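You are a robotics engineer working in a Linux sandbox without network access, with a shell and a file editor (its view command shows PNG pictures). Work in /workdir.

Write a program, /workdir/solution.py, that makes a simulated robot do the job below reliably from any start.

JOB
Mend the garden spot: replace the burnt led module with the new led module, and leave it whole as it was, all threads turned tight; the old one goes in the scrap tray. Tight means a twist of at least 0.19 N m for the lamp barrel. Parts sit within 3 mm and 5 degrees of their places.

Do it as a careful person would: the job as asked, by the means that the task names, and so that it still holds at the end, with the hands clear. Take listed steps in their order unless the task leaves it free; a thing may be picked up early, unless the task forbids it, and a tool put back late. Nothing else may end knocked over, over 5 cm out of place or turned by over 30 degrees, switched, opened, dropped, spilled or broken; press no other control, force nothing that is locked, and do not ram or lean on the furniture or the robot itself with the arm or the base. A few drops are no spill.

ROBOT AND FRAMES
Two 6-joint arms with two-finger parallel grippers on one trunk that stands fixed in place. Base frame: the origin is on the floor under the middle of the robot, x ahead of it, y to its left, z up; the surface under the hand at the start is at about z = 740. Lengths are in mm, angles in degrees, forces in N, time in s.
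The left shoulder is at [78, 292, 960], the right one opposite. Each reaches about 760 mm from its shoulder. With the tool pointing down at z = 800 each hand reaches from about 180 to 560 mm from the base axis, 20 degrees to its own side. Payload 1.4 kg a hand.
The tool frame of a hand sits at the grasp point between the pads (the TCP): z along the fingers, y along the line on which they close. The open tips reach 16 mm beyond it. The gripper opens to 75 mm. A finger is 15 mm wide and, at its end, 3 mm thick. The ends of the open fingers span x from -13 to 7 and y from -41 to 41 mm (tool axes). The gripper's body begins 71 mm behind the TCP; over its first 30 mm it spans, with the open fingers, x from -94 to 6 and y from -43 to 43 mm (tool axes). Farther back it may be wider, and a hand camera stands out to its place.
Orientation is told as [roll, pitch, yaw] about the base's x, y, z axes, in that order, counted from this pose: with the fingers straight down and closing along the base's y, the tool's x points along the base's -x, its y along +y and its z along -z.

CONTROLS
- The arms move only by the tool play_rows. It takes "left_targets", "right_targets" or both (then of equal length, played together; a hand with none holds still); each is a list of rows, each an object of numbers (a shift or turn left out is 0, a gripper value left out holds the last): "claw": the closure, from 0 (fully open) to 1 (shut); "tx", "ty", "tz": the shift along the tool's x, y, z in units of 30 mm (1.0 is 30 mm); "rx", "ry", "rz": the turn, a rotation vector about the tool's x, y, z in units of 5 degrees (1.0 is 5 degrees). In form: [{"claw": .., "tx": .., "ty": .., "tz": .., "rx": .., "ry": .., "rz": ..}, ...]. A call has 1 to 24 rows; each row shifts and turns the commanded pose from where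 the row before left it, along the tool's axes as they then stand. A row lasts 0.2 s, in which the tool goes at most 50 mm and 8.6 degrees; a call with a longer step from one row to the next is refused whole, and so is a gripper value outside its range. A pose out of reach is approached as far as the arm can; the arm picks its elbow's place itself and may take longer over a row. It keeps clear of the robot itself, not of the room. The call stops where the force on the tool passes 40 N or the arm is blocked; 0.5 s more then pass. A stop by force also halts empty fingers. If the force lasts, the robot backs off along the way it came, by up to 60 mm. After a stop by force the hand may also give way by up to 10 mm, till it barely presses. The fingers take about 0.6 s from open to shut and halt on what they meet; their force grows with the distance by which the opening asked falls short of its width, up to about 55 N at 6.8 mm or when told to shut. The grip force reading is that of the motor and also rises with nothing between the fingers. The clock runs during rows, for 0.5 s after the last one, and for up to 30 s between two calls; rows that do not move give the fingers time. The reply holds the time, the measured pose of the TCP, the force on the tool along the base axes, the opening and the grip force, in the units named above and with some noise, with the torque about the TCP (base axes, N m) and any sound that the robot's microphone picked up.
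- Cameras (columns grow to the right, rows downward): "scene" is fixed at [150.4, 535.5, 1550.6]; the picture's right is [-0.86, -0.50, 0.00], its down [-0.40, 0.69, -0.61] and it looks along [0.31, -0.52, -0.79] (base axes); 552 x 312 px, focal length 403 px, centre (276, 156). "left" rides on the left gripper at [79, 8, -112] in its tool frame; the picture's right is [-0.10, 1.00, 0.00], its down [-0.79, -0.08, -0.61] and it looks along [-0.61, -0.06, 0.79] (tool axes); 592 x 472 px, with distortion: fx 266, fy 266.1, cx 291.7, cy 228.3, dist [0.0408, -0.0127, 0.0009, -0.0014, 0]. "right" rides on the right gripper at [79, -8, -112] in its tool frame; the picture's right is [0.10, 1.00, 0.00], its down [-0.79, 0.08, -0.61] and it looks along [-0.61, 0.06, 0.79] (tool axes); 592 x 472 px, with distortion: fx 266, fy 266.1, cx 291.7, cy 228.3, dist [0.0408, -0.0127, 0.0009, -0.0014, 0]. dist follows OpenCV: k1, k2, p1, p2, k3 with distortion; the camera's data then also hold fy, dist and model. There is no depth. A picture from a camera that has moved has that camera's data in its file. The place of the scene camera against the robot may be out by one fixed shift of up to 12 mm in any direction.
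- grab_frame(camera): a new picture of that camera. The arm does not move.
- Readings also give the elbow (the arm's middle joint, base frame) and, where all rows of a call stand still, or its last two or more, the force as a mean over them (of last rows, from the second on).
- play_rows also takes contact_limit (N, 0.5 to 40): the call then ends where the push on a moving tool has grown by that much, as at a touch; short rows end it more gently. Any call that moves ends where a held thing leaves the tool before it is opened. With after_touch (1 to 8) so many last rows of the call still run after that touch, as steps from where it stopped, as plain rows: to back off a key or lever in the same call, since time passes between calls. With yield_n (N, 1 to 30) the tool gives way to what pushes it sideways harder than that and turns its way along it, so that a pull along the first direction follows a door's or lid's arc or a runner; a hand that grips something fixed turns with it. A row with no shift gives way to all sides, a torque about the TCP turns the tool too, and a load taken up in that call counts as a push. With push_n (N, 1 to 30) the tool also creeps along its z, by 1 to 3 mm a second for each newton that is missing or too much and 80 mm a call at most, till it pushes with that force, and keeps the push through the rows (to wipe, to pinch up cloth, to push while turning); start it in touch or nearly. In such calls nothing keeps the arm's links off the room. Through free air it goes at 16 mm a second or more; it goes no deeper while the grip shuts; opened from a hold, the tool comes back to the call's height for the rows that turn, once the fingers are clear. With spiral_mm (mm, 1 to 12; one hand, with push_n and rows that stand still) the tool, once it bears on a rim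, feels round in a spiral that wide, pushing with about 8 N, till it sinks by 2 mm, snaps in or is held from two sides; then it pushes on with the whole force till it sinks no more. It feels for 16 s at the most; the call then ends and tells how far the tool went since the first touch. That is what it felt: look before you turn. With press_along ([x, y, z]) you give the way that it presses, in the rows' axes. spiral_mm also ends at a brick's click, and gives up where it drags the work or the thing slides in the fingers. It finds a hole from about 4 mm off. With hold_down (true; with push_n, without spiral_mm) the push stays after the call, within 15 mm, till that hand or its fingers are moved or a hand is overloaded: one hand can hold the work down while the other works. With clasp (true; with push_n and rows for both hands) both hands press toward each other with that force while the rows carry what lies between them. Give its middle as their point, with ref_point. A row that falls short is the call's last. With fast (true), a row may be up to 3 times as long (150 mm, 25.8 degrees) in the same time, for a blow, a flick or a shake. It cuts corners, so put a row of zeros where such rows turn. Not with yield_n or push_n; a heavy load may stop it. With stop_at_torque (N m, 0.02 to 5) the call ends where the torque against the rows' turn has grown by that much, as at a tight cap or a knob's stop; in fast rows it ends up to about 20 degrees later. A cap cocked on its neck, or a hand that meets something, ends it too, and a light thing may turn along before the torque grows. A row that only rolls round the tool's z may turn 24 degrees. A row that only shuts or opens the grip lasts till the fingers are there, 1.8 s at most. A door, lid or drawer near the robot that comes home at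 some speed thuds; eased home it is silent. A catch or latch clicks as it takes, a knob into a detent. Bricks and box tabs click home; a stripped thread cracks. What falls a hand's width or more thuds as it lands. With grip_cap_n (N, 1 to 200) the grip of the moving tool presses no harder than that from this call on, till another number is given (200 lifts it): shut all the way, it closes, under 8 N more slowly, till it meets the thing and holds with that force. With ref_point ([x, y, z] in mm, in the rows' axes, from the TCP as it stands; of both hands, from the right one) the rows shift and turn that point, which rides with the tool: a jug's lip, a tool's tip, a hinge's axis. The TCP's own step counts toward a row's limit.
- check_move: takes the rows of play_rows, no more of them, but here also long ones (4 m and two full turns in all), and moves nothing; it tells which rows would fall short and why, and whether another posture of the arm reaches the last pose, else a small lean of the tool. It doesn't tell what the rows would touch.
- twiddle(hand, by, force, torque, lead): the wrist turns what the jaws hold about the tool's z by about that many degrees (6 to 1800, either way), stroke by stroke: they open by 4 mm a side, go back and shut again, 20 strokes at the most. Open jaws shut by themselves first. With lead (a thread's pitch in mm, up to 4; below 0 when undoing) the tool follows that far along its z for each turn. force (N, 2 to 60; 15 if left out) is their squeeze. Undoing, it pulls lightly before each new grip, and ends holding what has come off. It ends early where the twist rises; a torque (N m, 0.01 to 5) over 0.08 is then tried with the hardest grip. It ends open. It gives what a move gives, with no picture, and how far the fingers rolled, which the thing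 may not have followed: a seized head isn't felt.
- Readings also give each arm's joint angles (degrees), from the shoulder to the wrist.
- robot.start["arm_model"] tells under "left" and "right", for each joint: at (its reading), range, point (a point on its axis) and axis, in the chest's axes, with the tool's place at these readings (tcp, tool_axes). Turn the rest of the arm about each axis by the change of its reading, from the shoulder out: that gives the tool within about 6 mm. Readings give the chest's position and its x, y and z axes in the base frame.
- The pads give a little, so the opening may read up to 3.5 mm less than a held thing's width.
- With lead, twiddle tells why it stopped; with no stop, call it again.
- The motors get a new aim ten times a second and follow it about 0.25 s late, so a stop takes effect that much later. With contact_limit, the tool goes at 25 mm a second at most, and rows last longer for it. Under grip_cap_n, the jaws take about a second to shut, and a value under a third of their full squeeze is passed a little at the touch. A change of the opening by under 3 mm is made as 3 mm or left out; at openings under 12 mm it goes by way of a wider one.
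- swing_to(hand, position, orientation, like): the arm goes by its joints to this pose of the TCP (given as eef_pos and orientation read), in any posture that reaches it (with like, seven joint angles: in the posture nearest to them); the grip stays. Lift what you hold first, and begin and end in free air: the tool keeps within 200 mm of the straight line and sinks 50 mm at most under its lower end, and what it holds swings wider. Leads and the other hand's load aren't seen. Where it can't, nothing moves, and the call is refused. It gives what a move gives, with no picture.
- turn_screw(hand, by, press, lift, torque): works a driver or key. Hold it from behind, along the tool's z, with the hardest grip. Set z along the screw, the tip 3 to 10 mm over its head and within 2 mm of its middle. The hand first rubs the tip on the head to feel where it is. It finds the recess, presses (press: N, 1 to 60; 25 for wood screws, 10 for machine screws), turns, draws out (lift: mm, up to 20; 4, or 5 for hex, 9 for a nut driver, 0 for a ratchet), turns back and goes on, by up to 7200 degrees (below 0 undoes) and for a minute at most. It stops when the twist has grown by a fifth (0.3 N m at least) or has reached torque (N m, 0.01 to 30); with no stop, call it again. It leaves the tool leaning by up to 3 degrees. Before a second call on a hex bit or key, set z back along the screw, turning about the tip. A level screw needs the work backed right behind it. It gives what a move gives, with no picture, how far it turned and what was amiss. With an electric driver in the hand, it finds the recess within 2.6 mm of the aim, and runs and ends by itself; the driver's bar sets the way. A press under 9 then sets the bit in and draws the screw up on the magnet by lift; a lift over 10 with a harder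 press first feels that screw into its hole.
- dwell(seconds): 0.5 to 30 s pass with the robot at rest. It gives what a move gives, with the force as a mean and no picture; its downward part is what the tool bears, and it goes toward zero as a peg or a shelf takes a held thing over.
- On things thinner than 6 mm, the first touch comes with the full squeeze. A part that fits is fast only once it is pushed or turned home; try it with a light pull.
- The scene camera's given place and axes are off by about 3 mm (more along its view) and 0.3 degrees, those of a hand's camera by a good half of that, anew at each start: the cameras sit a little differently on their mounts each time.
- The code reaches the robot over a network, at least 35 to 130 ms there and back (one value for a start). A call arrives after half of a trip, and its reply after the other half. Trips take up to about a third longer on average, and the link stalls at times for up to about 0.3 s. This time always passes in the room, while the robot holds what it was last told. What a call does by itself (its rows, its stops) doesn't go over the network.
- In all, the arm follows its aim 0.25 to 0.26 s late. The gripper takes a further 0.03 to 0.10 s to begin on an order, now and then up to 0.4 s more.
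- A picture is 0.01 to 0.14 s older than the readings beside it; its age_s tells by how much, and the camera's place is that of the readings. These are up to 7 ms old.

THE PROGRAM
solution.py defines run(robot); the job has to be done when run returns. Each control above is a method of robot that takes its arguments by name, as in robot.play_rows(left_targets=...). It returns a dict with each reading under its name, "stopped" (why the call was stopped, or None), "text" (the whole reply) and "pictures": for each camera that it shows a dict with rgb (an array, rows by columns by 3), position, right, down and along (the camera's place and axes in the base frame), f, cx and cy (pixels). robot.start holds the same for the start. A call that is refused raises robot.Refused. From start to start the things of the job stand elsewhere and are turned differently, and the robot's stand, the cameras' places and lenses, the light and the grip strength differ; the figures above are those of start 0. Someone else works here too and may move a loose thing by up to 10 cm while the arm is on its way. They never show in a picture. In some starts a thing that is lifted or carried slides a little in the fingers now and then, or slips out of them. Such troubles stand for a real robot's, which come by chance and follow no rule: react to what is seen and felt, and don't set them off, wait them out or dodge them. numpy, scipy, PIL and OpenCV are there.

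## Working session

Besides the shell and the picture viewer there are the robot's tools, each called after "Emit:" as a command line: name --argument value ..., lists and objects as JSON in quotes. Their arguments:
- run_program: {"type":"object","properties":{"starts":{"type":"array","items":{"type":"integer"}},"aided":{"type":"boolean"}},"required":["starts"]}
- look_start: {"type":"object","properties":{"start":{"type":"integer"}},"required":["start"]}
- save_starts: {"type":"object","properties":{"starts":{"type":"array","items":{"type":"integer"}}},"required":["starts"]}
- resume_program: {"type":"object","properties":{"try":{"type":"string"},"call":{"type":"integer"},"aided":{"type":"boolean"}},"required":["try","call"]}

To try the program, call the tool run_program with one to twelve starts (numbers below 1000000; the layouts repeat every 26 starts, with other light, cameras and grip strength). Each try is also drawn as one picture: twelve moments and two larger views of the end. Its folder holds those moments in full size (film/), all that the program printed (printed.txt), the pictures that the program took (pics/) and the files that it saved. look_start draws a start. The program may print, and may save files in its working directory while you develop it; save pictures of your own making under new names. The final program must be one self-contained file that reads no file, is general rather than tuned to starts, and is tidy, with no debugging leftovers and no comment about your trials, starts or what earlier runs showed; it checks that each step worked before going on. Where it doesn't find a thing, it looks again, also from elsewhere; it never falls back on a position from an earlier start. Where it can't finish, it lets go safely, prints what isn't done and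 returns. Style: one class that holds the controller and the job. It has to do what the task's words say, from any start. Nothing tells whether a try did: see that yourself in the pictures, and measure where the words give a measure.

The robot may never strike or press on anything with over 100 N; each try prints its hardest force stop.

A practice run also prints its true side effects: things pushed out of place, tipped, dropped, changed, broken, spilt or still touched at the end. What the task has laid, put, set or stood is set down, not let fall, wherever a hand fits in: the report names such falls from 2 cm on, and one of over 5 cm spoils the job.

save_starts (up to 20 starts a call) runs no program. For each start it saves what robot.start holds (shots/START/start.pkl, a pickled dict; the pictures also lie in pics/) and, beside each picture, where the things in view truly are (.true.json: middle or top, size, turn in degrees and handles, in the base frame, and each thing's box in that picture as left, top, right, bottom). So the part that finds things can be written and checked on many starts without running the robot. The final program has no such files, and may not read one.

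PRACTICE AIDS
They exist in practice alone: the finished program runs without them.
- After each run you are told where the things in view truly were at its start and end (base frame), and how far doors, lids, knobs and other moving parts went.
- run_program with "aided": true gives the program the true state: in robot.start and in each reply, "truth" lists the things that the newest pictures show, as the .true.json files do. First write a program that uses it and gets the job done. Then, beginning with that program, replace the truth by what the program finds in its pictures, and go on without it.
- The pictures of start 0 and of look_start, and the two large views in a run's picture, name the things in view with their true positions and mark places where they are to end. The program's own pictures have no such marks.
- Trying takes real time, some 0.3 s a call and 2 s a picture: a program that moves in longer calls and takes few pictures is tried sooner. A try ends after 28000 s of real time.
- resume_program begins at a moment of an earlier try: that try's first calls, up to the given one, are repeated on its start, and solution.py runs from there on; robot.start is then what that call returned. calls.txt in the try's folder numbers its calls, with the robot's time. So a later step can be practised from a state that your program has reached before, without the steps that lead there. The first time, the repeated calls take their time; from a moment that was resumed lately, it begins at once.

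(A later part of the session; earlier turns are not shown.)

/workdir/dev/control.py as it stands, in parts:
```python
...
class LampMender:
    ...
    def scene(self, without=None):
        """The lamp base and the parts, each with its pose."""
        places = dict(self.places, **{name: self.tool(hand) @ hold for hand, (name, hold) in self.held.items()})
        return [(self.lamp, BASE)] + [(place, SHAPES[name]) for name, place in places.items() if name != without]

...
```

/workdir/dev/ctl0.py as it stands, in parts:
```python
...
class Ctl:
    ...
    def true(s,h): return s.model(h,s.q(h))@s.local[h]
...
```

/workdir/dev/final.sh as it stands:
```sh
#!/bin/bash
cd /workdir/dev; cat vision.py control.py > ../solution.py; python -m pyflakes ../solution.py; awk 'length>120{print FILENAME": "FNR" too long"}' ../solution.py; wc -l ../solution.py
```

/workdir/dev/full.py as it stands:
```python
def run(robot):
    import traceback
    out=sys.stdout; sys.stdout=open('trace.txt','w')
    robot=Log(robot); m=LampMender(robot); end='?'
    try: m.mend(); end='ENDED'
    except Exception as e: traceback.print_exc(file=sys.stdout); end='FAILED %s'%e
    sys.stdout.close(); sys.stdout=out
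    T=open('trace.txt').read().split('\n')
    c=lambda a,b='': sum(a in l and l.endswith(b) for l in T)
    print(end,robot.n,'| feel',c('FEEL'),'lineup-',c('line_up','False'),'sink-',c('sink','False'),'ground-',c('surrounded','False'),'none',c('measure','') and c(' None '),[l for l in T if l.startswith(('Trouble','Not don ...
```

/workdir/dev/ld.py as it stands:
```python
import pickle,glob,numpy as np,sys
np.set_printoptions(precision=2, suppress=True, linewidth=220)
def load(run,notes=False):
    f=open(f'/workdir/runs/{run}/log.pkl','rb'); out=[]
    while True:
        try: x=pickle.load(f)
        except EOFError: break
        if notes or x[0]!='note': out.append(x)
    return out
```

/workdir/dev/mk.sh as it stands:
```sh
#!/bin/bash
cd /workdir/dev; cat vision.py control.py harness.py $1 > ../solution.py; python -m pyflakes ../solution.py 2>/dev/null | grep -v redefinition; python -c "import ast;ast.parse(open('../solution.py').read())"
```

Emit:
run_program --starts '[110,104,102,103]' --aided true

```text
start 110: the program ran to its end; ended at 743 s after 502 calls; force stops 0; side effects: none; picture: runs/031_start110/film.png
truly, at the start (base frame, mm): led module middle [340.0, 171.0, 751.0], turned -54.0 degrees; honeycomb louvre middle [360.0, -7.0, 852.0], turned -90.0 degrees; lamp barrel middle [360.0, -7.0, 827.0], turned -90.0 degrees; scrap tray top [331.0, -324.0, 744.0], turned -122.0 degrees; spares tray middle [340.0, 171.0, 747.0], turned -54.0 degrees; scrap tray middle [331.0, -324.0, 754.0], turned -122.0 degrees; leaflet middle [604.0, -27.0, 873.0], turned -93.0 degrees
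truly, at the end (base frame, mm): daylight lens middle [360.0, -6.0, 842.0], turned -90.0 degrees; honeycomb louvre middle [360.0, -6.0, 852.0], turned -88.0 degrees; lamp barrel middle [360.0, -7.0, 827.0], turned -23.0 degrees; burnt led module middle [333.0, -327.0, 751.0], turned -141.0 degrees; scrap tray top [330.0, -324.0, 744.0], turned -122.0 degrees; scrap tray middle [330.0, -324.0, 754.0], turned -122.0 degrees; spares tray middle [340.0, 171.0, 747.0], turned -54.0 degrees
ENDED 502 | feel 0 lineup- 0 sink- 0 ground- 0 none 1 ['Trouble: the fingers do not hold all of the optics.', 'Trouble: the burnt led slipped out of the fingers.', 'Trouble: the new led slipped out of the fingers.', 'Trouble: the fingers do not hold all of the optics.', 'The lamp is mended.']

start 104: the program ran to its end; ended at 770 s after 505 calls; force stops 0; side effects: none; picture: runs/031_start104/film.png
truly, at the start (base frame, mm): led module middle [516.0, 367.0, 751.0], turned -92.0 degrees; daylight lens middle [510.0, 93.0, 842.0], turned -90.0 degrees; honeycomb louvre middle [510.0, 93.0, 852.0], turned -90.0 degrees; lamp barrel middle [510.0, 93.0, 827.0], turned -90.0 degrees; scrap tray top [457.0, -204.0, 744.0], turned -96.0 degrees; spares tray middle [516.0, 367.0, 747.0], turned -92.0 degrees; scrap tray middle [457.0, -204.0, 754.0], turned -96.0 degrees
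truly, at the end (base frame, mm): daylight lens middle [510.0, 93.0, 842.0], turned -91.0 degrees; honeycomb louvre middle [510.0, 94.0, 852.0], turned -90.0 degrees; lamp barrel middle [510.0, 93.0, 827.0], turned -54.0 degrees; burnt led module middle [462.0, -204.0, 751.0], turned -118.0 degrees; scrap tray top [457.0, -204.0, 744.0], turned -96.0 degrees; scrap tray middle [457.0, -204.0, 754.0], turned -96.0 degrees; spares tray middle [516.0, 367.0, 747.0], turned -92.0 degrees
ENDED 505 | feel 0 lineup- 0 sink- 0 ground- 0 none 5 ['Trouble: the fingers do not hold all of the optics.', 'Trouble: the burnt led slipped out of the fingers.', 'Trouble: the new led slipped out of the fingers.', 'Trouble: the fingers do not hold all of the optics.', 'The lamp is mended.']

start 102: the program ran to its end; ended at 770 s after 493 calls; force stops 0; side effects: none; picture: runs/031_start102/film.png
truly, at the start (base frame, mm): led module middle [387.0, 317.0, 751.0], turned -112.0 degrees; daylight lens middle [410.0, 43.0, 842.0], turned -90.0 degrees; honeycomb louvre middle [410.0, 43.0, 852.0], turned -90.0 degrees; lamp barrel middle [410.0, 43.0, 827.0], turned -90.0 degrees; scrap tray top [404.0, -143.0, 744.0], turned -83.0 degrees; spares tray middle [387.0, 317.0, 747.0], turned -112.0 degrees; scrap tray middle [404.0, -143.0, 754.0], turned -83.0 degrees; leaflet middle [665.0, 10.0, 873.0], turned -90.0 degrees
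truly, at the end (base frame, mm): daylight lens middle [411.0, 44.0, 842.0], turned -86.0 degrees; honeycomb louvre middle [411.0, 44.0, 852.0], turned -86.0 degrees; lamp barrel middle [410.0, 43.0, 827.0], turned -58.0 degrees; burnt led module middle [407.0, -143.0, 751.0], turned -101.0 degrees; scrap tray top [404.0, -143.0, 744.0], turned -83.0 degrees; spares tray middle [387.0, 317.0, 747.0], turned -112.0 degrees; scrap tray middle [404.0, -143.0, 754.0], turned -83.0 degrees
ENDED 493 | feel 0 lineup- 0 sink- 1 ground- 0 none 1 ['Trouble: the fingers do not hold all of the optics.', 'Trouble: the burnt led slipped out of the fingers.', 'Trouble: the new led slipped out of the fingers.', 'Trouble: the fingers do not hold all of the optics.', 'The lamp is mended.']

start 103: the program ran to its end; ended at 748 s after 491 calls; force stops 0; side effects: none; picture: runs/031_start103/film.png
truly, at the start (base frame, mm): led module middle [499.0, 301.0, 751.0], turned -101.0 degrees; honeycomb louvre middle [410.0, -7.0, 852.0], turned -90.0 degrees; lamp barrel middle [410.0, -7.0, 827.0], turned -90.0 degrees; scrap tray top [438.0, -341.0, 744.0], turned -66.0 degrees; scrap tray middle [438.0, -341.0, 754.0], turned -66.0 degrees; spares tray middle [499.0, 301.0, 747.0], turned -101.0 degrees; leaflet middle [652.0, -6.0, 873.0], turned -88.0 degrees
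truly, at the end (base frame, mm): daylight lens middle [411.0, -7.0, 842.0], turned -89.0 degrees; honeycomb louvre middle [411.0, -7.0, 852.0], turned -90.0 degrees; lamp barrel middle [410.0, -7.0, 827.0], turned -45.0 degrees; burnt led module middle [440.0, -343.0, 751.0], turned -135.0 degrees; scrap tray top [438.0, -341.0, 744.0], turned -66.0 degrees; scrap tray middle [438.0, -341.0, 754.0], turned -66.0 degrees; spares tray middle [499.0, 301.0, 747.0], turned -101.0 degrees
ENDED 491 | feel 0 lineup- 0 sink- 0 ground- 0 none 1 ['Trouble: the fingers do not hold all of the optics.', 'Trouble: the burnt led slipped out of the fingers.', 'Trouble: the new led slipped out of the fingers.', 'Trouble: the fingers do not hold all of the optics.', 'The lamp is mended.']
```

```bash
cd /workdir/dev; cat > lint.py <<'E'
import ast,collections
src=open('/workdir/solution.py').read(); t=ast.parse(src)
used=collections.Counter()
for n in ast.walk(t):
    if isinstance(n,ast.Name) and isinstance(n.ctx,ast.Load): used[n.id]+=1
    if isinstance(n,ast.Attribute) and isinstance(n.ctx,ast.Load): used[n.attr]+=1
for n in ast.walk(t):
    if isinstance(n,ast.FunctionDef):
        if not used[n.name] and n.name not in('run','__init__'): print('unused def',n.name)
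        loads={x.id for x in ast.walk(n) if isinstance(x,ast.Name) and isinstance(x.ctx,ast.Load)}
        for x in ast.walk(n):
            if isinstance(x,ast.Name) and isinstance(x.ctx,ast.Store) and x.id not in loads and x.id!='_': print('unused local',n.name,x.id)
        for a in n.args.args:
            if a.arg not in loads and a.arg!='self': print('unused arg',n.name,a.arg)
    if isinstance(n,ast.Attribute) and isinstance(n.ctx,ast.Store) and not used[n.attr]: print('unused attr',n.attr)
    if isinstance(n,(ast.Import,ast.ImportFrom)):
        for a in n.names:
            if not used[a.asname or a.name]: print('unused import',a.name)
for n in t.body:
    if isinstance(n,ast.Assign):
        for x in ast.walk(n):
            if isinstance(x,ast.Name) and isinstance(x.ctx,ast.Store) and not used[x.id]: print('unused const',x.id)
E
sed -i 's/python -m pyflakes ..\/solution.py/python lint.py/' final.sh; ./final.sh; grep -n -E "truth|open\(|pickle" ../solution.py; cp ../solution.py final_v1.py
```

```text
1189 ../solution.py
```

Emit:
run_program --starts '[2000,2001,2002,2003,2004,2005,2006,2007,2008,2009,2010,2011]'

```text
start 2000: the program ran to its end; ended at 626 s after 403 calls; force stops 0; side effects: none; picture: runs/032_start2000/film.png
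truly, at the start (base frame, mm): led module middle [387.0, 317.0, 751.0], turned -112.0 degrees; honeycomb louvre middle [410.0, 43.0, 852.0], turned -90.0 degrees; lamp barrel middle [410.0, 43.0, 827.0], turned -90.0 degrees; scrap tray top [404.0, -143.0, 744.0], turned -83.0 degrees; scrap tray middle [404.0, -143.0, 754.0], turned -83.0 degrees; spares tray middle [387.0, 317.0, 747.0], turned -112.0 degrees; leaflet middle [665.0, 10.0, 873.0], turned -90.0 degrees
truly, at the end (base frame, mm): daylight lens middle [411.0, 44.0, 842.0], turned -90.0 degrees; honeycomb louvre middle [411.0, 44.0, 852.0], turned -90.0 degrees; lamp barrel middle [410.0, 43.0, 827.0], turned -14.0 degrees; burnt led module middle [406.0, -142.0, 751.0], turned -110.0 degrees; scrap tray top [404.0, -143.0, 744.0], turned -83.0 degrees; spares tray middle [387.0, 317.0, 747.0], turned -112.0 degrees; scrap tray middle [404.0, -143.0, 754.0], turned -83.0 degrees
Trouble: the barrel is no longer where it was.
The lamp is mended.

start 2001: the program ran to its end; ended at 646 s after 405 calls; force stops 0; side effects: none; picture: runs/032_start2001/film.png
truly, at the start (base frame, mm): led module middle [499.0, 301.0, 751.0], turned -101.0 degrees; honeycomb louvre middle [410.0, -7.0, 852.0], turned -90.0 degrees; lamp barrel middle [410.0, -7.0, 827.0], turned -90.0 degrees; scrap tray top [438.0, -341.0, 744.0], turned -66.0 degrees; scrap tray middle [438.0, -341.0, 754.0], turned -66.0 degrees; spares tray middle [499.0, 301.0, 747.0], turned -101.0 degrees; leaflet middle [652.0, -6.0, 873.0], turned -88.0 degrees
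truly, at the end (base frame, mm): daylight lens middle [410.0, -8.0, 842.0], turned -91.0 degrees; honeycomb louvre middle [410.0, -8.0, 852.0], turned -91.0 degrees; lamp barrel middle [410.0, -7.0, 827.0], turned -124.0 degrees; burnt led module middle [442.0, -343.0, 751.0], turned -137.0 degrees; scrap tray top [438.0, -341.0, 744.0], turned -66.0 degrees; scrap tray middle [438.0, -341.0, 754.0], turned -66.0 degrees; spares tray middle [499.0, 301.0, 747.0], turned -101.0 degrees
The lamp is mended.

start 2002: the program ran to its end; ended at 618 s after 391 calls; force stops 0; side effects: none; picture: runs/032_start2002/film.png
truly, at the start (base frame, mm): led module middle [516.0, 367.0, 751.0], turned -92.0 degrees; honeycomb louvre middle [510.0, 93.0, 852.0], turned -90.0 degrees; lamp barrel middle [510.0, 93.0, 827.0], turned -90.0 degrees; scrap tray top [457.0, -204.0, 744.0], turned -96.0 degrees; spares tray middle [516.0, 367.0, 747.0], turned -92.0 degrees; scrap tray middle [457.0, -204.0, 754.0], turned -96.0 degrees
truly, at the end (base frame, mm): daylight lens middle [510.0, 94.0, 842.0], turned -90.0 degrees; honeycomb louvre middle [510.0, 94.0, 852.0], turned -90.0 degrees; lamp barrel middle [510.0, 93.0, 827.0], turned -45.0 degrees; burnt led module middle [462.0, -206.0, 751.0], turned -118.0 degrees; scrap tray top [457.0, -204.0, 744.0], turned -96.0 degrees; scrap tray middle [457.0, -204.0, 754.0], turned -96.0 degrees; spares tray middle [516.0, 367.0, 747.0], turned -92.0 degrees
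The lamp is mended.

start 2003: the program ran to its end; ended at 599 s after 389 calls; force stops 0; side effects: none; picture: runs/032_start2003/film.png
truly, at the start (base frame, mm): led module middle [379.0, 380.0, 751.0], turned -58.0 degrees; daylight lens middle [360.0, 93.0, 842.0], turned -90.0 degrees; honeycomb louvre middle [360.0, 93.0, 852.0], turned -90.0 degrees; lamp barrel middle [360.0, 93.0, 827.0], turned -90.0 degrees; scrap tray top [400.0, -119.0, 744.0], turned -89.0 degrees; scrap tray middle [400.0, -119.0, 754.0], turned -89.0 degrees; spares tray middle [379.0, 380.0, 747.0], turned -58.0 degrees; leaflet middle [593.0, 124.0, 873.0], turned -89.0 degrees
truly, at the end (base frame, mm): daylight lens middle [359.0, 93.0, 842.0], turned -90.0 degrees; honeycomb louvre middle [359.0, 93.0, 852.0], turned -90.0 degrees; lamp barrel middle [360.0, 93.0, 827.0], turned -49.0 degrees; burnt led module middle [402.0, -119.0, 751.0], turned -118.0 degrees; scrap tray top [400.0, -119.0, 744.0], turned -89.0 degrees; spares tray middle [379.0, 380.0, 747.0], turned -58.0 degrees; scrap tray middle [400.0, -119.0, 754.0], turned -89.0 degrees; leaflet middle [593.0, 124.0, 873.0], turned -89.0 degrees
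The lamp is mended.

start 2004: the program ran to its end; ended at 570 s after 345 calls; force stops 0; side effects: none; picture: runs/032_start2004/film.png
truly, at the start (base frame, mm): led module middle [497.0, 335.0, 751.0], turned -51.0 degrees; daylight lens middle [460.0, 43.0, 842.0], turned -90.0 degrees; honeycomb louvre middle [460.0, 43.0, 852.0], turned -90.0 degrees; lamp barrel middle [460.0, 43.0, 827.0], turned -90.0 degrees; scrap tray top [473.0, -274.0, 744.0], turned -116.0 degrees; spares tray middle [497.0, 335.0, 747.0], turned -51.0 degrees; scrap tray middle [473.0, -274.0, 754.0], turned -116.0 degrees
truly, at the end (base frame, mm): led module middle [460.0, 43.0, 807.0], turned -91.0 degrees; beam reflector middle [406.0, 140.0, 766.0], turned 128.0 degrees; daylight lens middle [363.0, 191.0, 750.0], turned 144.0 degrees; honeycomb louvre middle [432.0, 175.0, 746.0], turned -74.0 degrees; lamp barrel middle [351.0, 82.0, 775.0], turned -51.0 degrees; burnt led module middle [476.0, -275.0, 751.0], turned -128.0 degrees; scrap tray top [473.0, -274.0, 744.0], turned -116.0 degrees; scrap tray middle [473.0, -274.0, 754.0], turned -116.0 degrees; spares tray middle [497.0, 335.0, 747.0], turned -51.0 degrees
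Trouble: the optics was not found.
Trouble: the optics was not found.
Trouble: the optics was not found.
Trouble: the optics was not found.
Trouble: the optics was not found.
Not done: put the optics back; screw the barrel on tight.

start 2005: the program ran to its end; ended at 625 s after 384 calls; force stops 0; side effects: none; picture: runs/032_start2005/film.png
truly, at the start (base frame, mm): led module middle [443.0, 356.0, 751.0], turned -121.0 degrees; honeycomb louvre middle [410.0, 93.0, 852.0], turned -90.0 degrees; lamp barrel middle [410.0, 93.0, 827.0], turned -90.0 degrees; scrap tray top [380.0, -137.0, 744.0], turned -79.0 degrees; scrap tray middle [380.0, -137.0, 754.0], turned -79.0 degrees; spares tray middle [443.0, 356.0, 747.0], turned -121.0 degrees; leaflet middle [655.0, 68.0, 873.0], turned -93.0 degrees
truly, at the end (base frame, mm): daylight lens middle [409.0, 93.0, 842.0], turned -91.0 degrees; honeycomb louvre middle [410.0, 93.0, 852.0], turned -90.0 degrees; lamp barrel middle [410.0, 93.0, 827.0], turned -51.0 degrees; burnt led module middle [385.0, -138.0, 751.0], turned -110.0 degrees; scrap tray top [380.0, -137.0, 744.0], turned -79.0 degrees; scrap tray middle [380.0, -137.0, 754.0], turned -79.0 degrees; spares tray middle [443.0, 356.0, 747.0], turned -121.0 degrees
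The lamp is mended.

start 2006: the program ran to its end; ended at 607 s after 383 calls; force stops 0; side effects: none; picture: runs/032_start2006/film.png
truly, at the start (base frame, mm): led module middle [341.0, 381.0, 751.0], turned -104.0 degrees; honeycomb louvre middle [410.0, 93.0, 852.0], turned -90.0 degrees; lamp barrel middle [410.0, 93.0, 827.0], turned -90.0 degrees; scrap tray top [525.0, -193.0, 744.0], turned -104.0 degrees; scrap tray middle [525.0, -193.0, 754.0], turned -104.0 degrees; spares tray middle [341.0, 381.0, 747.0], turned -104.0 degrees; leaflet middle [656.0, 177.0, 873.0], turned -92.0 degrees
truly, at the end (base frame, mm): daylight lens middle [411.0, 93.0, 842.0], turned -90.0 degrees; honeycomb louvre middle [411.0, 94.0, 852.0], turned -90.0 degrees; lamp barrel middle [410.0, 93.0, 827.0], turned -47.0 degrees; burnt led module middle [529.0, -192.0, 751.0], turned -125.0 degrees; scrap tray top [525.0, -193.0, 744.0], turned -104.0 degrees; spares tray middle [341.0, 381.0, 747.0], turned -104.0 degrees; scrap tray middle [525.0, -193.0, 754.0], turned -104.0 degrees
The lamp is mended.

start 2007: the program ran to its end; ended at 639 s after 406 calls; force stops 0; side effects: none; picture: runs/032_start2007/film.png
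truly, at the start (base frame, mm): led module middle [386.0, 300.0, 751.0], turned -59.0 degrees; daylight lens middle [360.0, 93.0, 842.0], turned -90.0 degrees; honeycomb louvre middle [360.0, 93.0, 852.0], turned -90.0 degrees; lamp barrel middle [360.0, 93.0, 827.0], turned -90.0 degrees; scrap tray top [297.0, -177.0, 744.0], turned -56.0 degrees; scrap tray middle [297.0, -177.0, 754.0], turned -56.0 degrees; spares tray middle [386.0, 300.0, 747.0], turned -59.0 degrees; leaflet middle [608.0, 76.0, 873.0], turned -88.0 degrees
truly, at the end (base frame, mm): daylight lens middle [360.0, 94.0, 842.0], turned -90.0 degrees; honeycomb louvre middle [360.0, 94.0, 852.0], turned -90.0 degrees; lamp barrel middle [360.0, 93.0, 827.0], turned -50.0 degrees; burnt led module middle [302.0, -176.0, 751.0], turned -116.0 degrees; scrap tray top [298.0, -177.0, 744.0], turned -56.0 degrees; spares tray middle [386.0, 300.0, 747.0], turned -59.0 degrees; scrap tray middle [298.0, -177.0, 754.0], turned -56.0 degrees
The lamp is mended.

start 2008: the program ran to its end; ended at 635 s after 384 calls; force stops 0; side effects: none; picture: runs/032_start2008/film.png
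truly, at the start (base frame, mm): led module middle [340.0, 171.0, 751.0], turned -54.0 degrees; honeycomb louvre middle [360.0, -7.0, 852.0], turned -90.0 degrees; lamp barrel middle [360.0, -7.0, 827.0], turned -90.0 degrees; scrap tray top [331.0, -324.0, 744.0], turned -122.0 degrees; spares tray middle [340.0, 171.0, 747.0], turned -54.0 degrees; scrap tray middle [331.0, -324.0, 754.0], turned -122.0 degrees; leaflet middle [604.0, -27.0, 873.0], turned -93.0 degrees
truly, at the end (base frame, mm): daylight lens middle [361.0, -8.0, 842.0], turned -94.0 degrees; honeycomb louvre middle [361.0, -8.0, 852.0], turned -94.0 degrees; lamp barrel middle [360.0, -7.0, 827.0], turned -118.0 degrees; burnt led module middle [334.0, -327.0, 751.0], turned -141.0 degrees; scrap tray top [330.0, -324.0, 744.0], turned -122.0 degrees; scrap tray middle [330.0, -324.0, 754.0], turned -122.0 degrees; spares tray middle [340.0, 171.0, 747.0], turned -54.0 degrees
The lamp is mended.

start 2009: the program ran to its end; ended at 638 s after 403 calls; force stops 0; side effects: none; picture: runs/032_start2009/film.png
truly, at the start (base frame, mm): led module middle [299.0, 307.0, 751.0], turned -122.0 degrees; honeycomb louvre middle [360.0, -7.0, 852.0], turned -90.0 degrees; lamp barrel middle [360.0, -7.0, 827.0], turned -90.0 degrees; scrap tray top [309.0, -331.0, 744.0], turned -74.0 degrees; spares tray middle [299.0, 307.0, 747.0], turned -122.0 degrees; scrap tray middle [309.0, -331.0, 754.0], turned -74.0 degrees; leaflet middle [595.0, 24.0, 873.0], turned -88.0 degrees
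truly, at the end (base frame, mm): daylight lens middle [361.0, -8.0, 842.0], turned -92.0 degrees; honeycomb louvre middle [361.0, -8.0, 852.0], turned -92.0 degrees; lamp barrel middle [360.0, -7.0, 827.0], turned -139.0 degrees; burnt led module middle [314.0, -334.0, 751.0], turned -137.0 degrees; scrap tray top [309.0, -331.0, 744.0], turned -74.0 degrees; scrap tray middle [309.0, -331.0, 754.0], turned -74.0 degrees; spares tray middle [299.0, 307.0, 747.0], turned -122.0 degrees
The lamp is mended.

start 2010: the program ran to its end; ended at 609 s after 382 calls; force stops 0; side effects: none; picture: runs/032_start2010/film.png
truly, at the start (base frame, mm): led module middle [443.0, 366.0, 751.0], turned -108.0 degrees; honeycomb louvre middle [410.0, 93.0, 852.0], turned -90.0 degrees; lamp barrel middle [410.0, 93.0, 827.0], turned -90.0 degrees; scrap tray top [400.0, -115.0, 744.0], turned -86.0 degrees; scrap tray middle [400.0, -115.0, 754.0], turned -86.0 degrees; spares tray middle [443.0, 366.0, 747.0], turned -108.0 degrees; leaflet middle [652.0, 53.0, 873.0], turned -88.0 degrees
truly, at the end (base frame, mm): daylight lens middle [411.0, 94.0, 842.0], turned -91.0 degrees; honeycomb louvre middle [411.0, 94.0, 852.0], turned -90.0 degrees; lamp barrel middle [410.0, 93.0, 827.0], turned -50.0 degrees; burnt led module middle [408.0, -110.0, 751.0], turned -110.0 degrees; scrap tray top [400.0, -115.0, 744.0], turned -86.0 degrees; spares tray middle [443.0, 366.0, 747.0], turned -108.0 degrees; scrap tray middle [400.0, -115.0, 754.0], turned -86.0 degrees
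The lamp is mended.

start 2011: the program ran to its end; ended at 623 s after 394 calls; force stops 0; side effects: none; picture: runs/032_start2011/film.png
truly, at the start (base frame, mm): led module middle [495.0, 315.0, 751.0], turned -62.0 degrees; honeycomb louvre middle [460.0, 93.0, 852.0], turned -90.0 degrees; lamp barrel middle [460.0, 93.0, 827.0], turned -90.0 degrees; scrap tray top [588.0, -207.0, 744.0], turned -66.0 degrees; spares tray middle [495.0, 315.0, 747.0], turned -62.0 degrees; scrap tray middle [588.0, -207.0, 754.0], turned -66.0 degrees
truly, at the end (base frame, mm): daylight lens middle [460.0, 93.0, 842.0], turned -90.0 degrees; honeycomb louvre middle [460.0, 94.0, 852.0], turned -90.0 degrees; lamp barrel middle [460.0, 93.0, 827.0], turned -46.0 degrees; burnt led module middle [592.0, -207.0, 751.0], turned -125.0 degrees; scrap tray top [589.0, -207.0, 744.0], turned -66.0 degrees; spares tray middle [495.0, 315.0, 747.0], turned -62.0 degrees; scrap tray middle [589.0, -207.0, 754.0], turned -66.0 degrees
The lamp is mended.
```

View /workdir/runs/032_start2004/film.png

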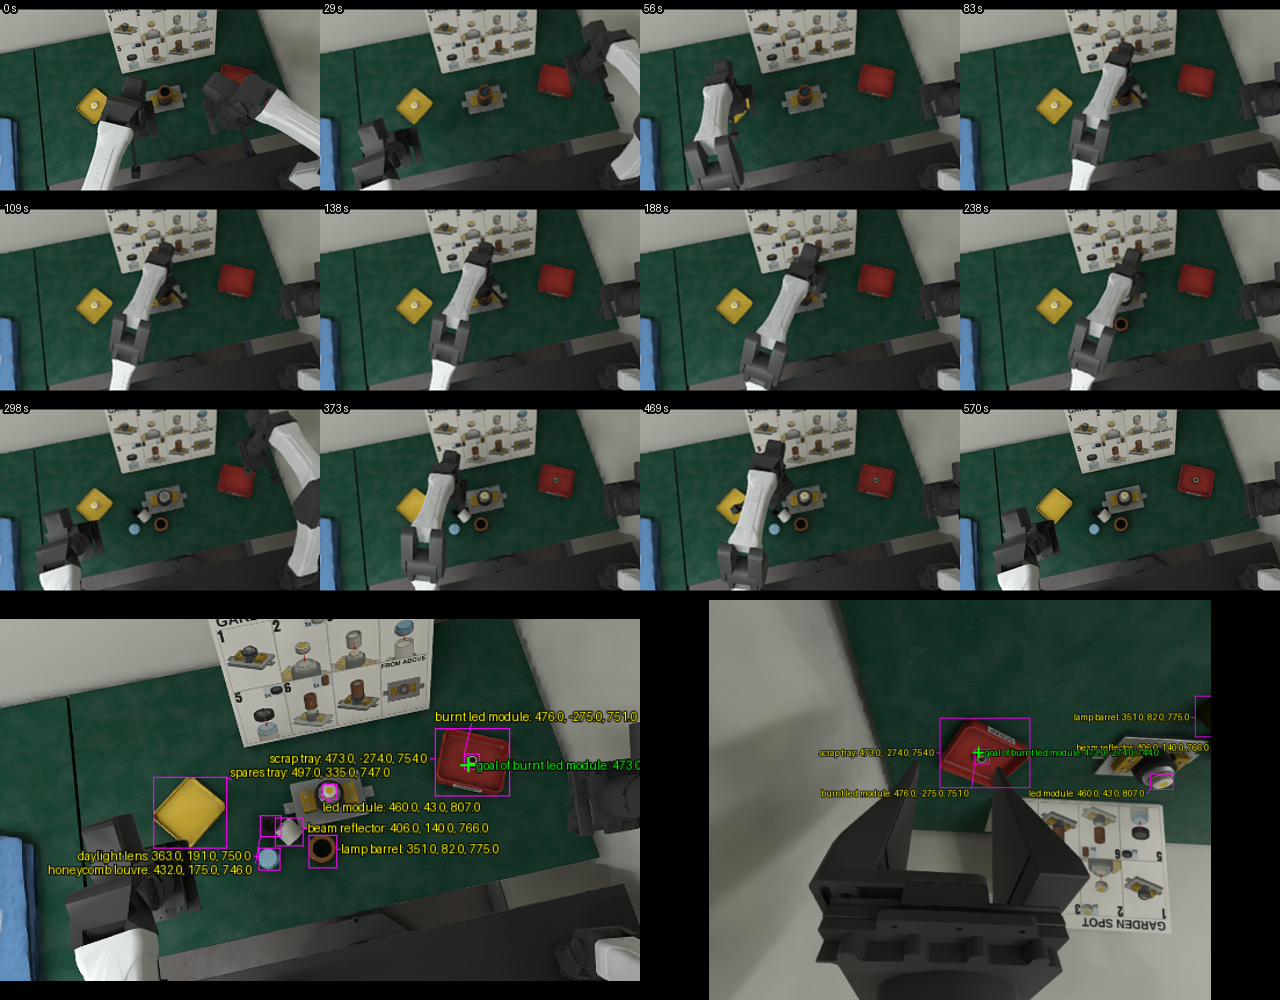

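```bash
cd /workdir/runs/032_start2004; ls; ls pics | wc -l; ls pics | head -8; sed -n '100,150p' calls.txt | cut -c1-200
```

```text
calls.txt
film
film.png
pics
printed.txt
solution.py
164
000_left.json
000_left.png
000_right.json
000_right.png
000_scene.json
000_scene.png
006_right.json
006_right.png
100 195.4 s play_rows
101 196.4 s play_rows
102 197.6 s dwell
103 197.7 s grab_frame
104 199.4 s play_rows
105 201.3 s play_rows
106 202.9 s play_rows
107 204.5 s play_rows
108 206.1 s play_rows
109 207.7 s play_rows
110 208.9 s dwell
111 209.0 s grab_frame
112 213.2 s play_rows
113 214.4 s dwell
114 214.5 s grab_frame
115 216.5 s play_rows
116 217.9 s play_rows
117 219.9 s play_rows
118 221.1 s dwell
119 221.2 s grab_frame
120 223.9 s play_rows
121 225.9 s play_rows
122 227.0 s play_rows
123 230.0 s play_rows
124 231.2 s dwell
125 231.3 s grab_frame
126 234.2 s play_rows
127 235.4 s play_rows
128 236.6 s dwell
129 236.7 s grab_frame
130 238.1 s play_rows
131 239.3 s play_rows
132 240.3 s play_rows
133 241.5 s dwell
134 241.6 s grab_frame
135 243.8 s play_rows
136 245.4 s play_rows
137 247.2 s play_rows
138 248.4 s dwell
139 248.5 s grab_frame
140 252.6 s play_rows
141 253.8 s dwell
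142 253.9 s grab_frame
143 257.2 s play_rows
144 258.6 s play_rows
145 259.9 s play_rows
146 261.1 s dwell
147 261.2 s grab_frame
148 263.8 s play_rows
149 266.0 s play_rows
150 268.4 s play_rows
```

```bash
cd /workdir/runs/032_start2004; ls pics/*.png | sed -n 20,34p; python - <<'E'
import cv2,glob,numpy as np
fs=sorted(glob.glob('pics/*_left.png')); fs=[f for f in fs if 133<=int(f[5:8])<=150]
print(fs)
ims=[np.ascontiguousarray(cv2.imread(f)[::-1,::-1]) for f in fs][:4]
for f,i in zip(fs,ims): cv2.putText(i,f[5:8],(5,20),0,.7,(0,255,255),2)
cv2.imwrite('/workdir/pics/z.png',np.vstack([np.hstack(ims[:2]),np.hstack(ims[2:4])]))
E
```

```text
pics/128_left.png
pics/137_left.png
pics/141_left.png
pics/146_left.png
pics/153_left.png
pics/157_left.png
pics/163_left.png
pics/168_left.png
pics/172_left.png
pics/177_left.png
pics/186_right.png
pics/191_right.png
pics/196_right.png
pics/201_right.png
pics/205_right.png
['pics/137_left.png', 'pics/141_left.png', 'pics/146_left.png']Traceback (most recent call last):
  File "<stdin>", line 6, in <module>
    return _nx.concatenate(arrs, 0, dtype=dtype, casting=casting)
           ~~~~~~~~~~~~~~~^^^^^^^^^^^^^^^^^^^^^^^^^^^^^^^^^^^^^^^
ValueError: all the input array dimensions except for the concatenation axis must match exactly, but along dimension 1, the array at index 0 has size 1184 and the array at index 1 has size 592
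```

View /workdir/pics/z.png

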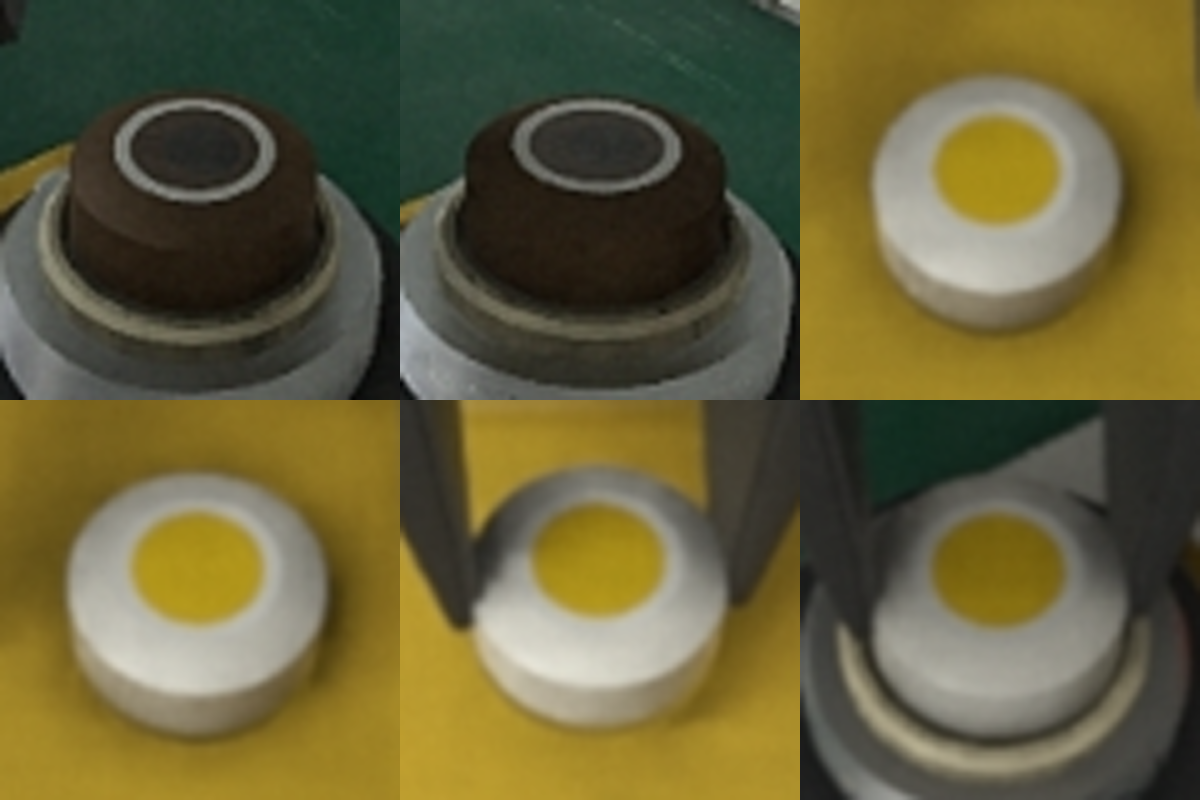

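```bash
cd /workdir/runs/032_start2004; python - <<'E'
import cv2,glob,numpy as np
fs=['pics/%d_left.png'%n for n in (163,168,172,177)]
ims=[np.ascontiguousarray(cv2.imread(f)[::-1,::-1]) for f in fs][:4]
for f,i in zip(fs,ims): cv2.putText(i,f[5:8],(5,20),0,.7,(0,255,255),2)
cv2.imwrite('/workdir/pics/z.png',np.vstack([np.hstack(ims[:2]),np.hstack(ims[2:4])]))
E
```

```text
(no output)
```

View /workdir/pics/z.png

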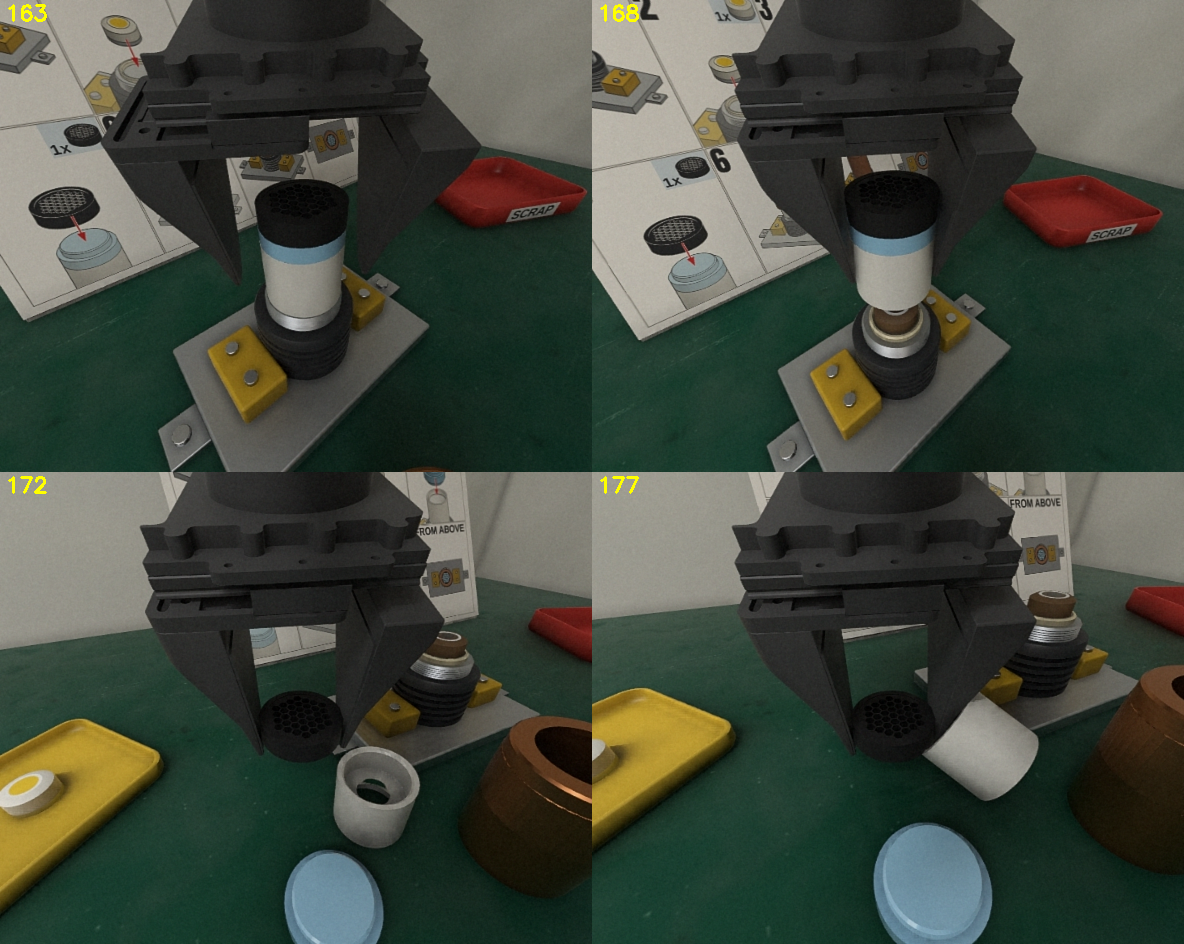

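```bash
cd /workdir/dev; ./mk.sh full.py; python - <<'E'
import json,glob
f=sorted(glob.glob('/workdir/shots/*/pics/*scene.true.json'))[0]
from ld import load
L=load('030_start101')
seen={}
for n,k,r in L:
    for t in r.get('truth') or []: seen[t['name']]=t
for t in seen.values(): print({k:v for k,v in t.items() if k in('name','size','centre','tilt')})
E
```

```text
{'name': 'led module', 'centre': [460.0, -7.0, 807.0], 'size': [28.0, 28.0, 14.0], 'tilt': 0}
{'name': 'honeycomb louvre', 'centre': [461.0, -6.0, 852.0], 'size': [43.0, 43.0, 12.0], 'tilt': 0}
{'name': 'lamp barrel', 'centre': [460.0, -7.0, 827.0], 'size': [54.0, 54.0, 70.0], 'tilt': 0}
{'name': 'scrap tray', 'centre': [520.0, -318.0, 754.0], 'size': [140.0, 120.0, 28.0], 'tilt': 0}
{'name': 'spares tray', 'centre': [421.0, 216.0, 747.0], 'size': [120.0, 110.0, 14.0], 'tilt': 0}
{'name': 'leaflet', 'centre': [696.0, 12.0, 873.0], 'size': [420.0, 193.0, 265.0], 'tilt': 0}
{'name': 'daylight lens', 'centre': [461.0, -6.0, 842.0], 'size': [43.0, 43.0, 21.0], 'tilt': 0}
{'name': 'beam reflector', 'centre': [461.0, -7.0, 819.0], 'size': [43.0, 43.0, 38.0], 'tilt': 0}
{'name': 'burnt led module', 'centre': [523.0, -318.0, 751.0], 'size': [28.0, 28.0, 14.0], 'tilt': 0}
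```

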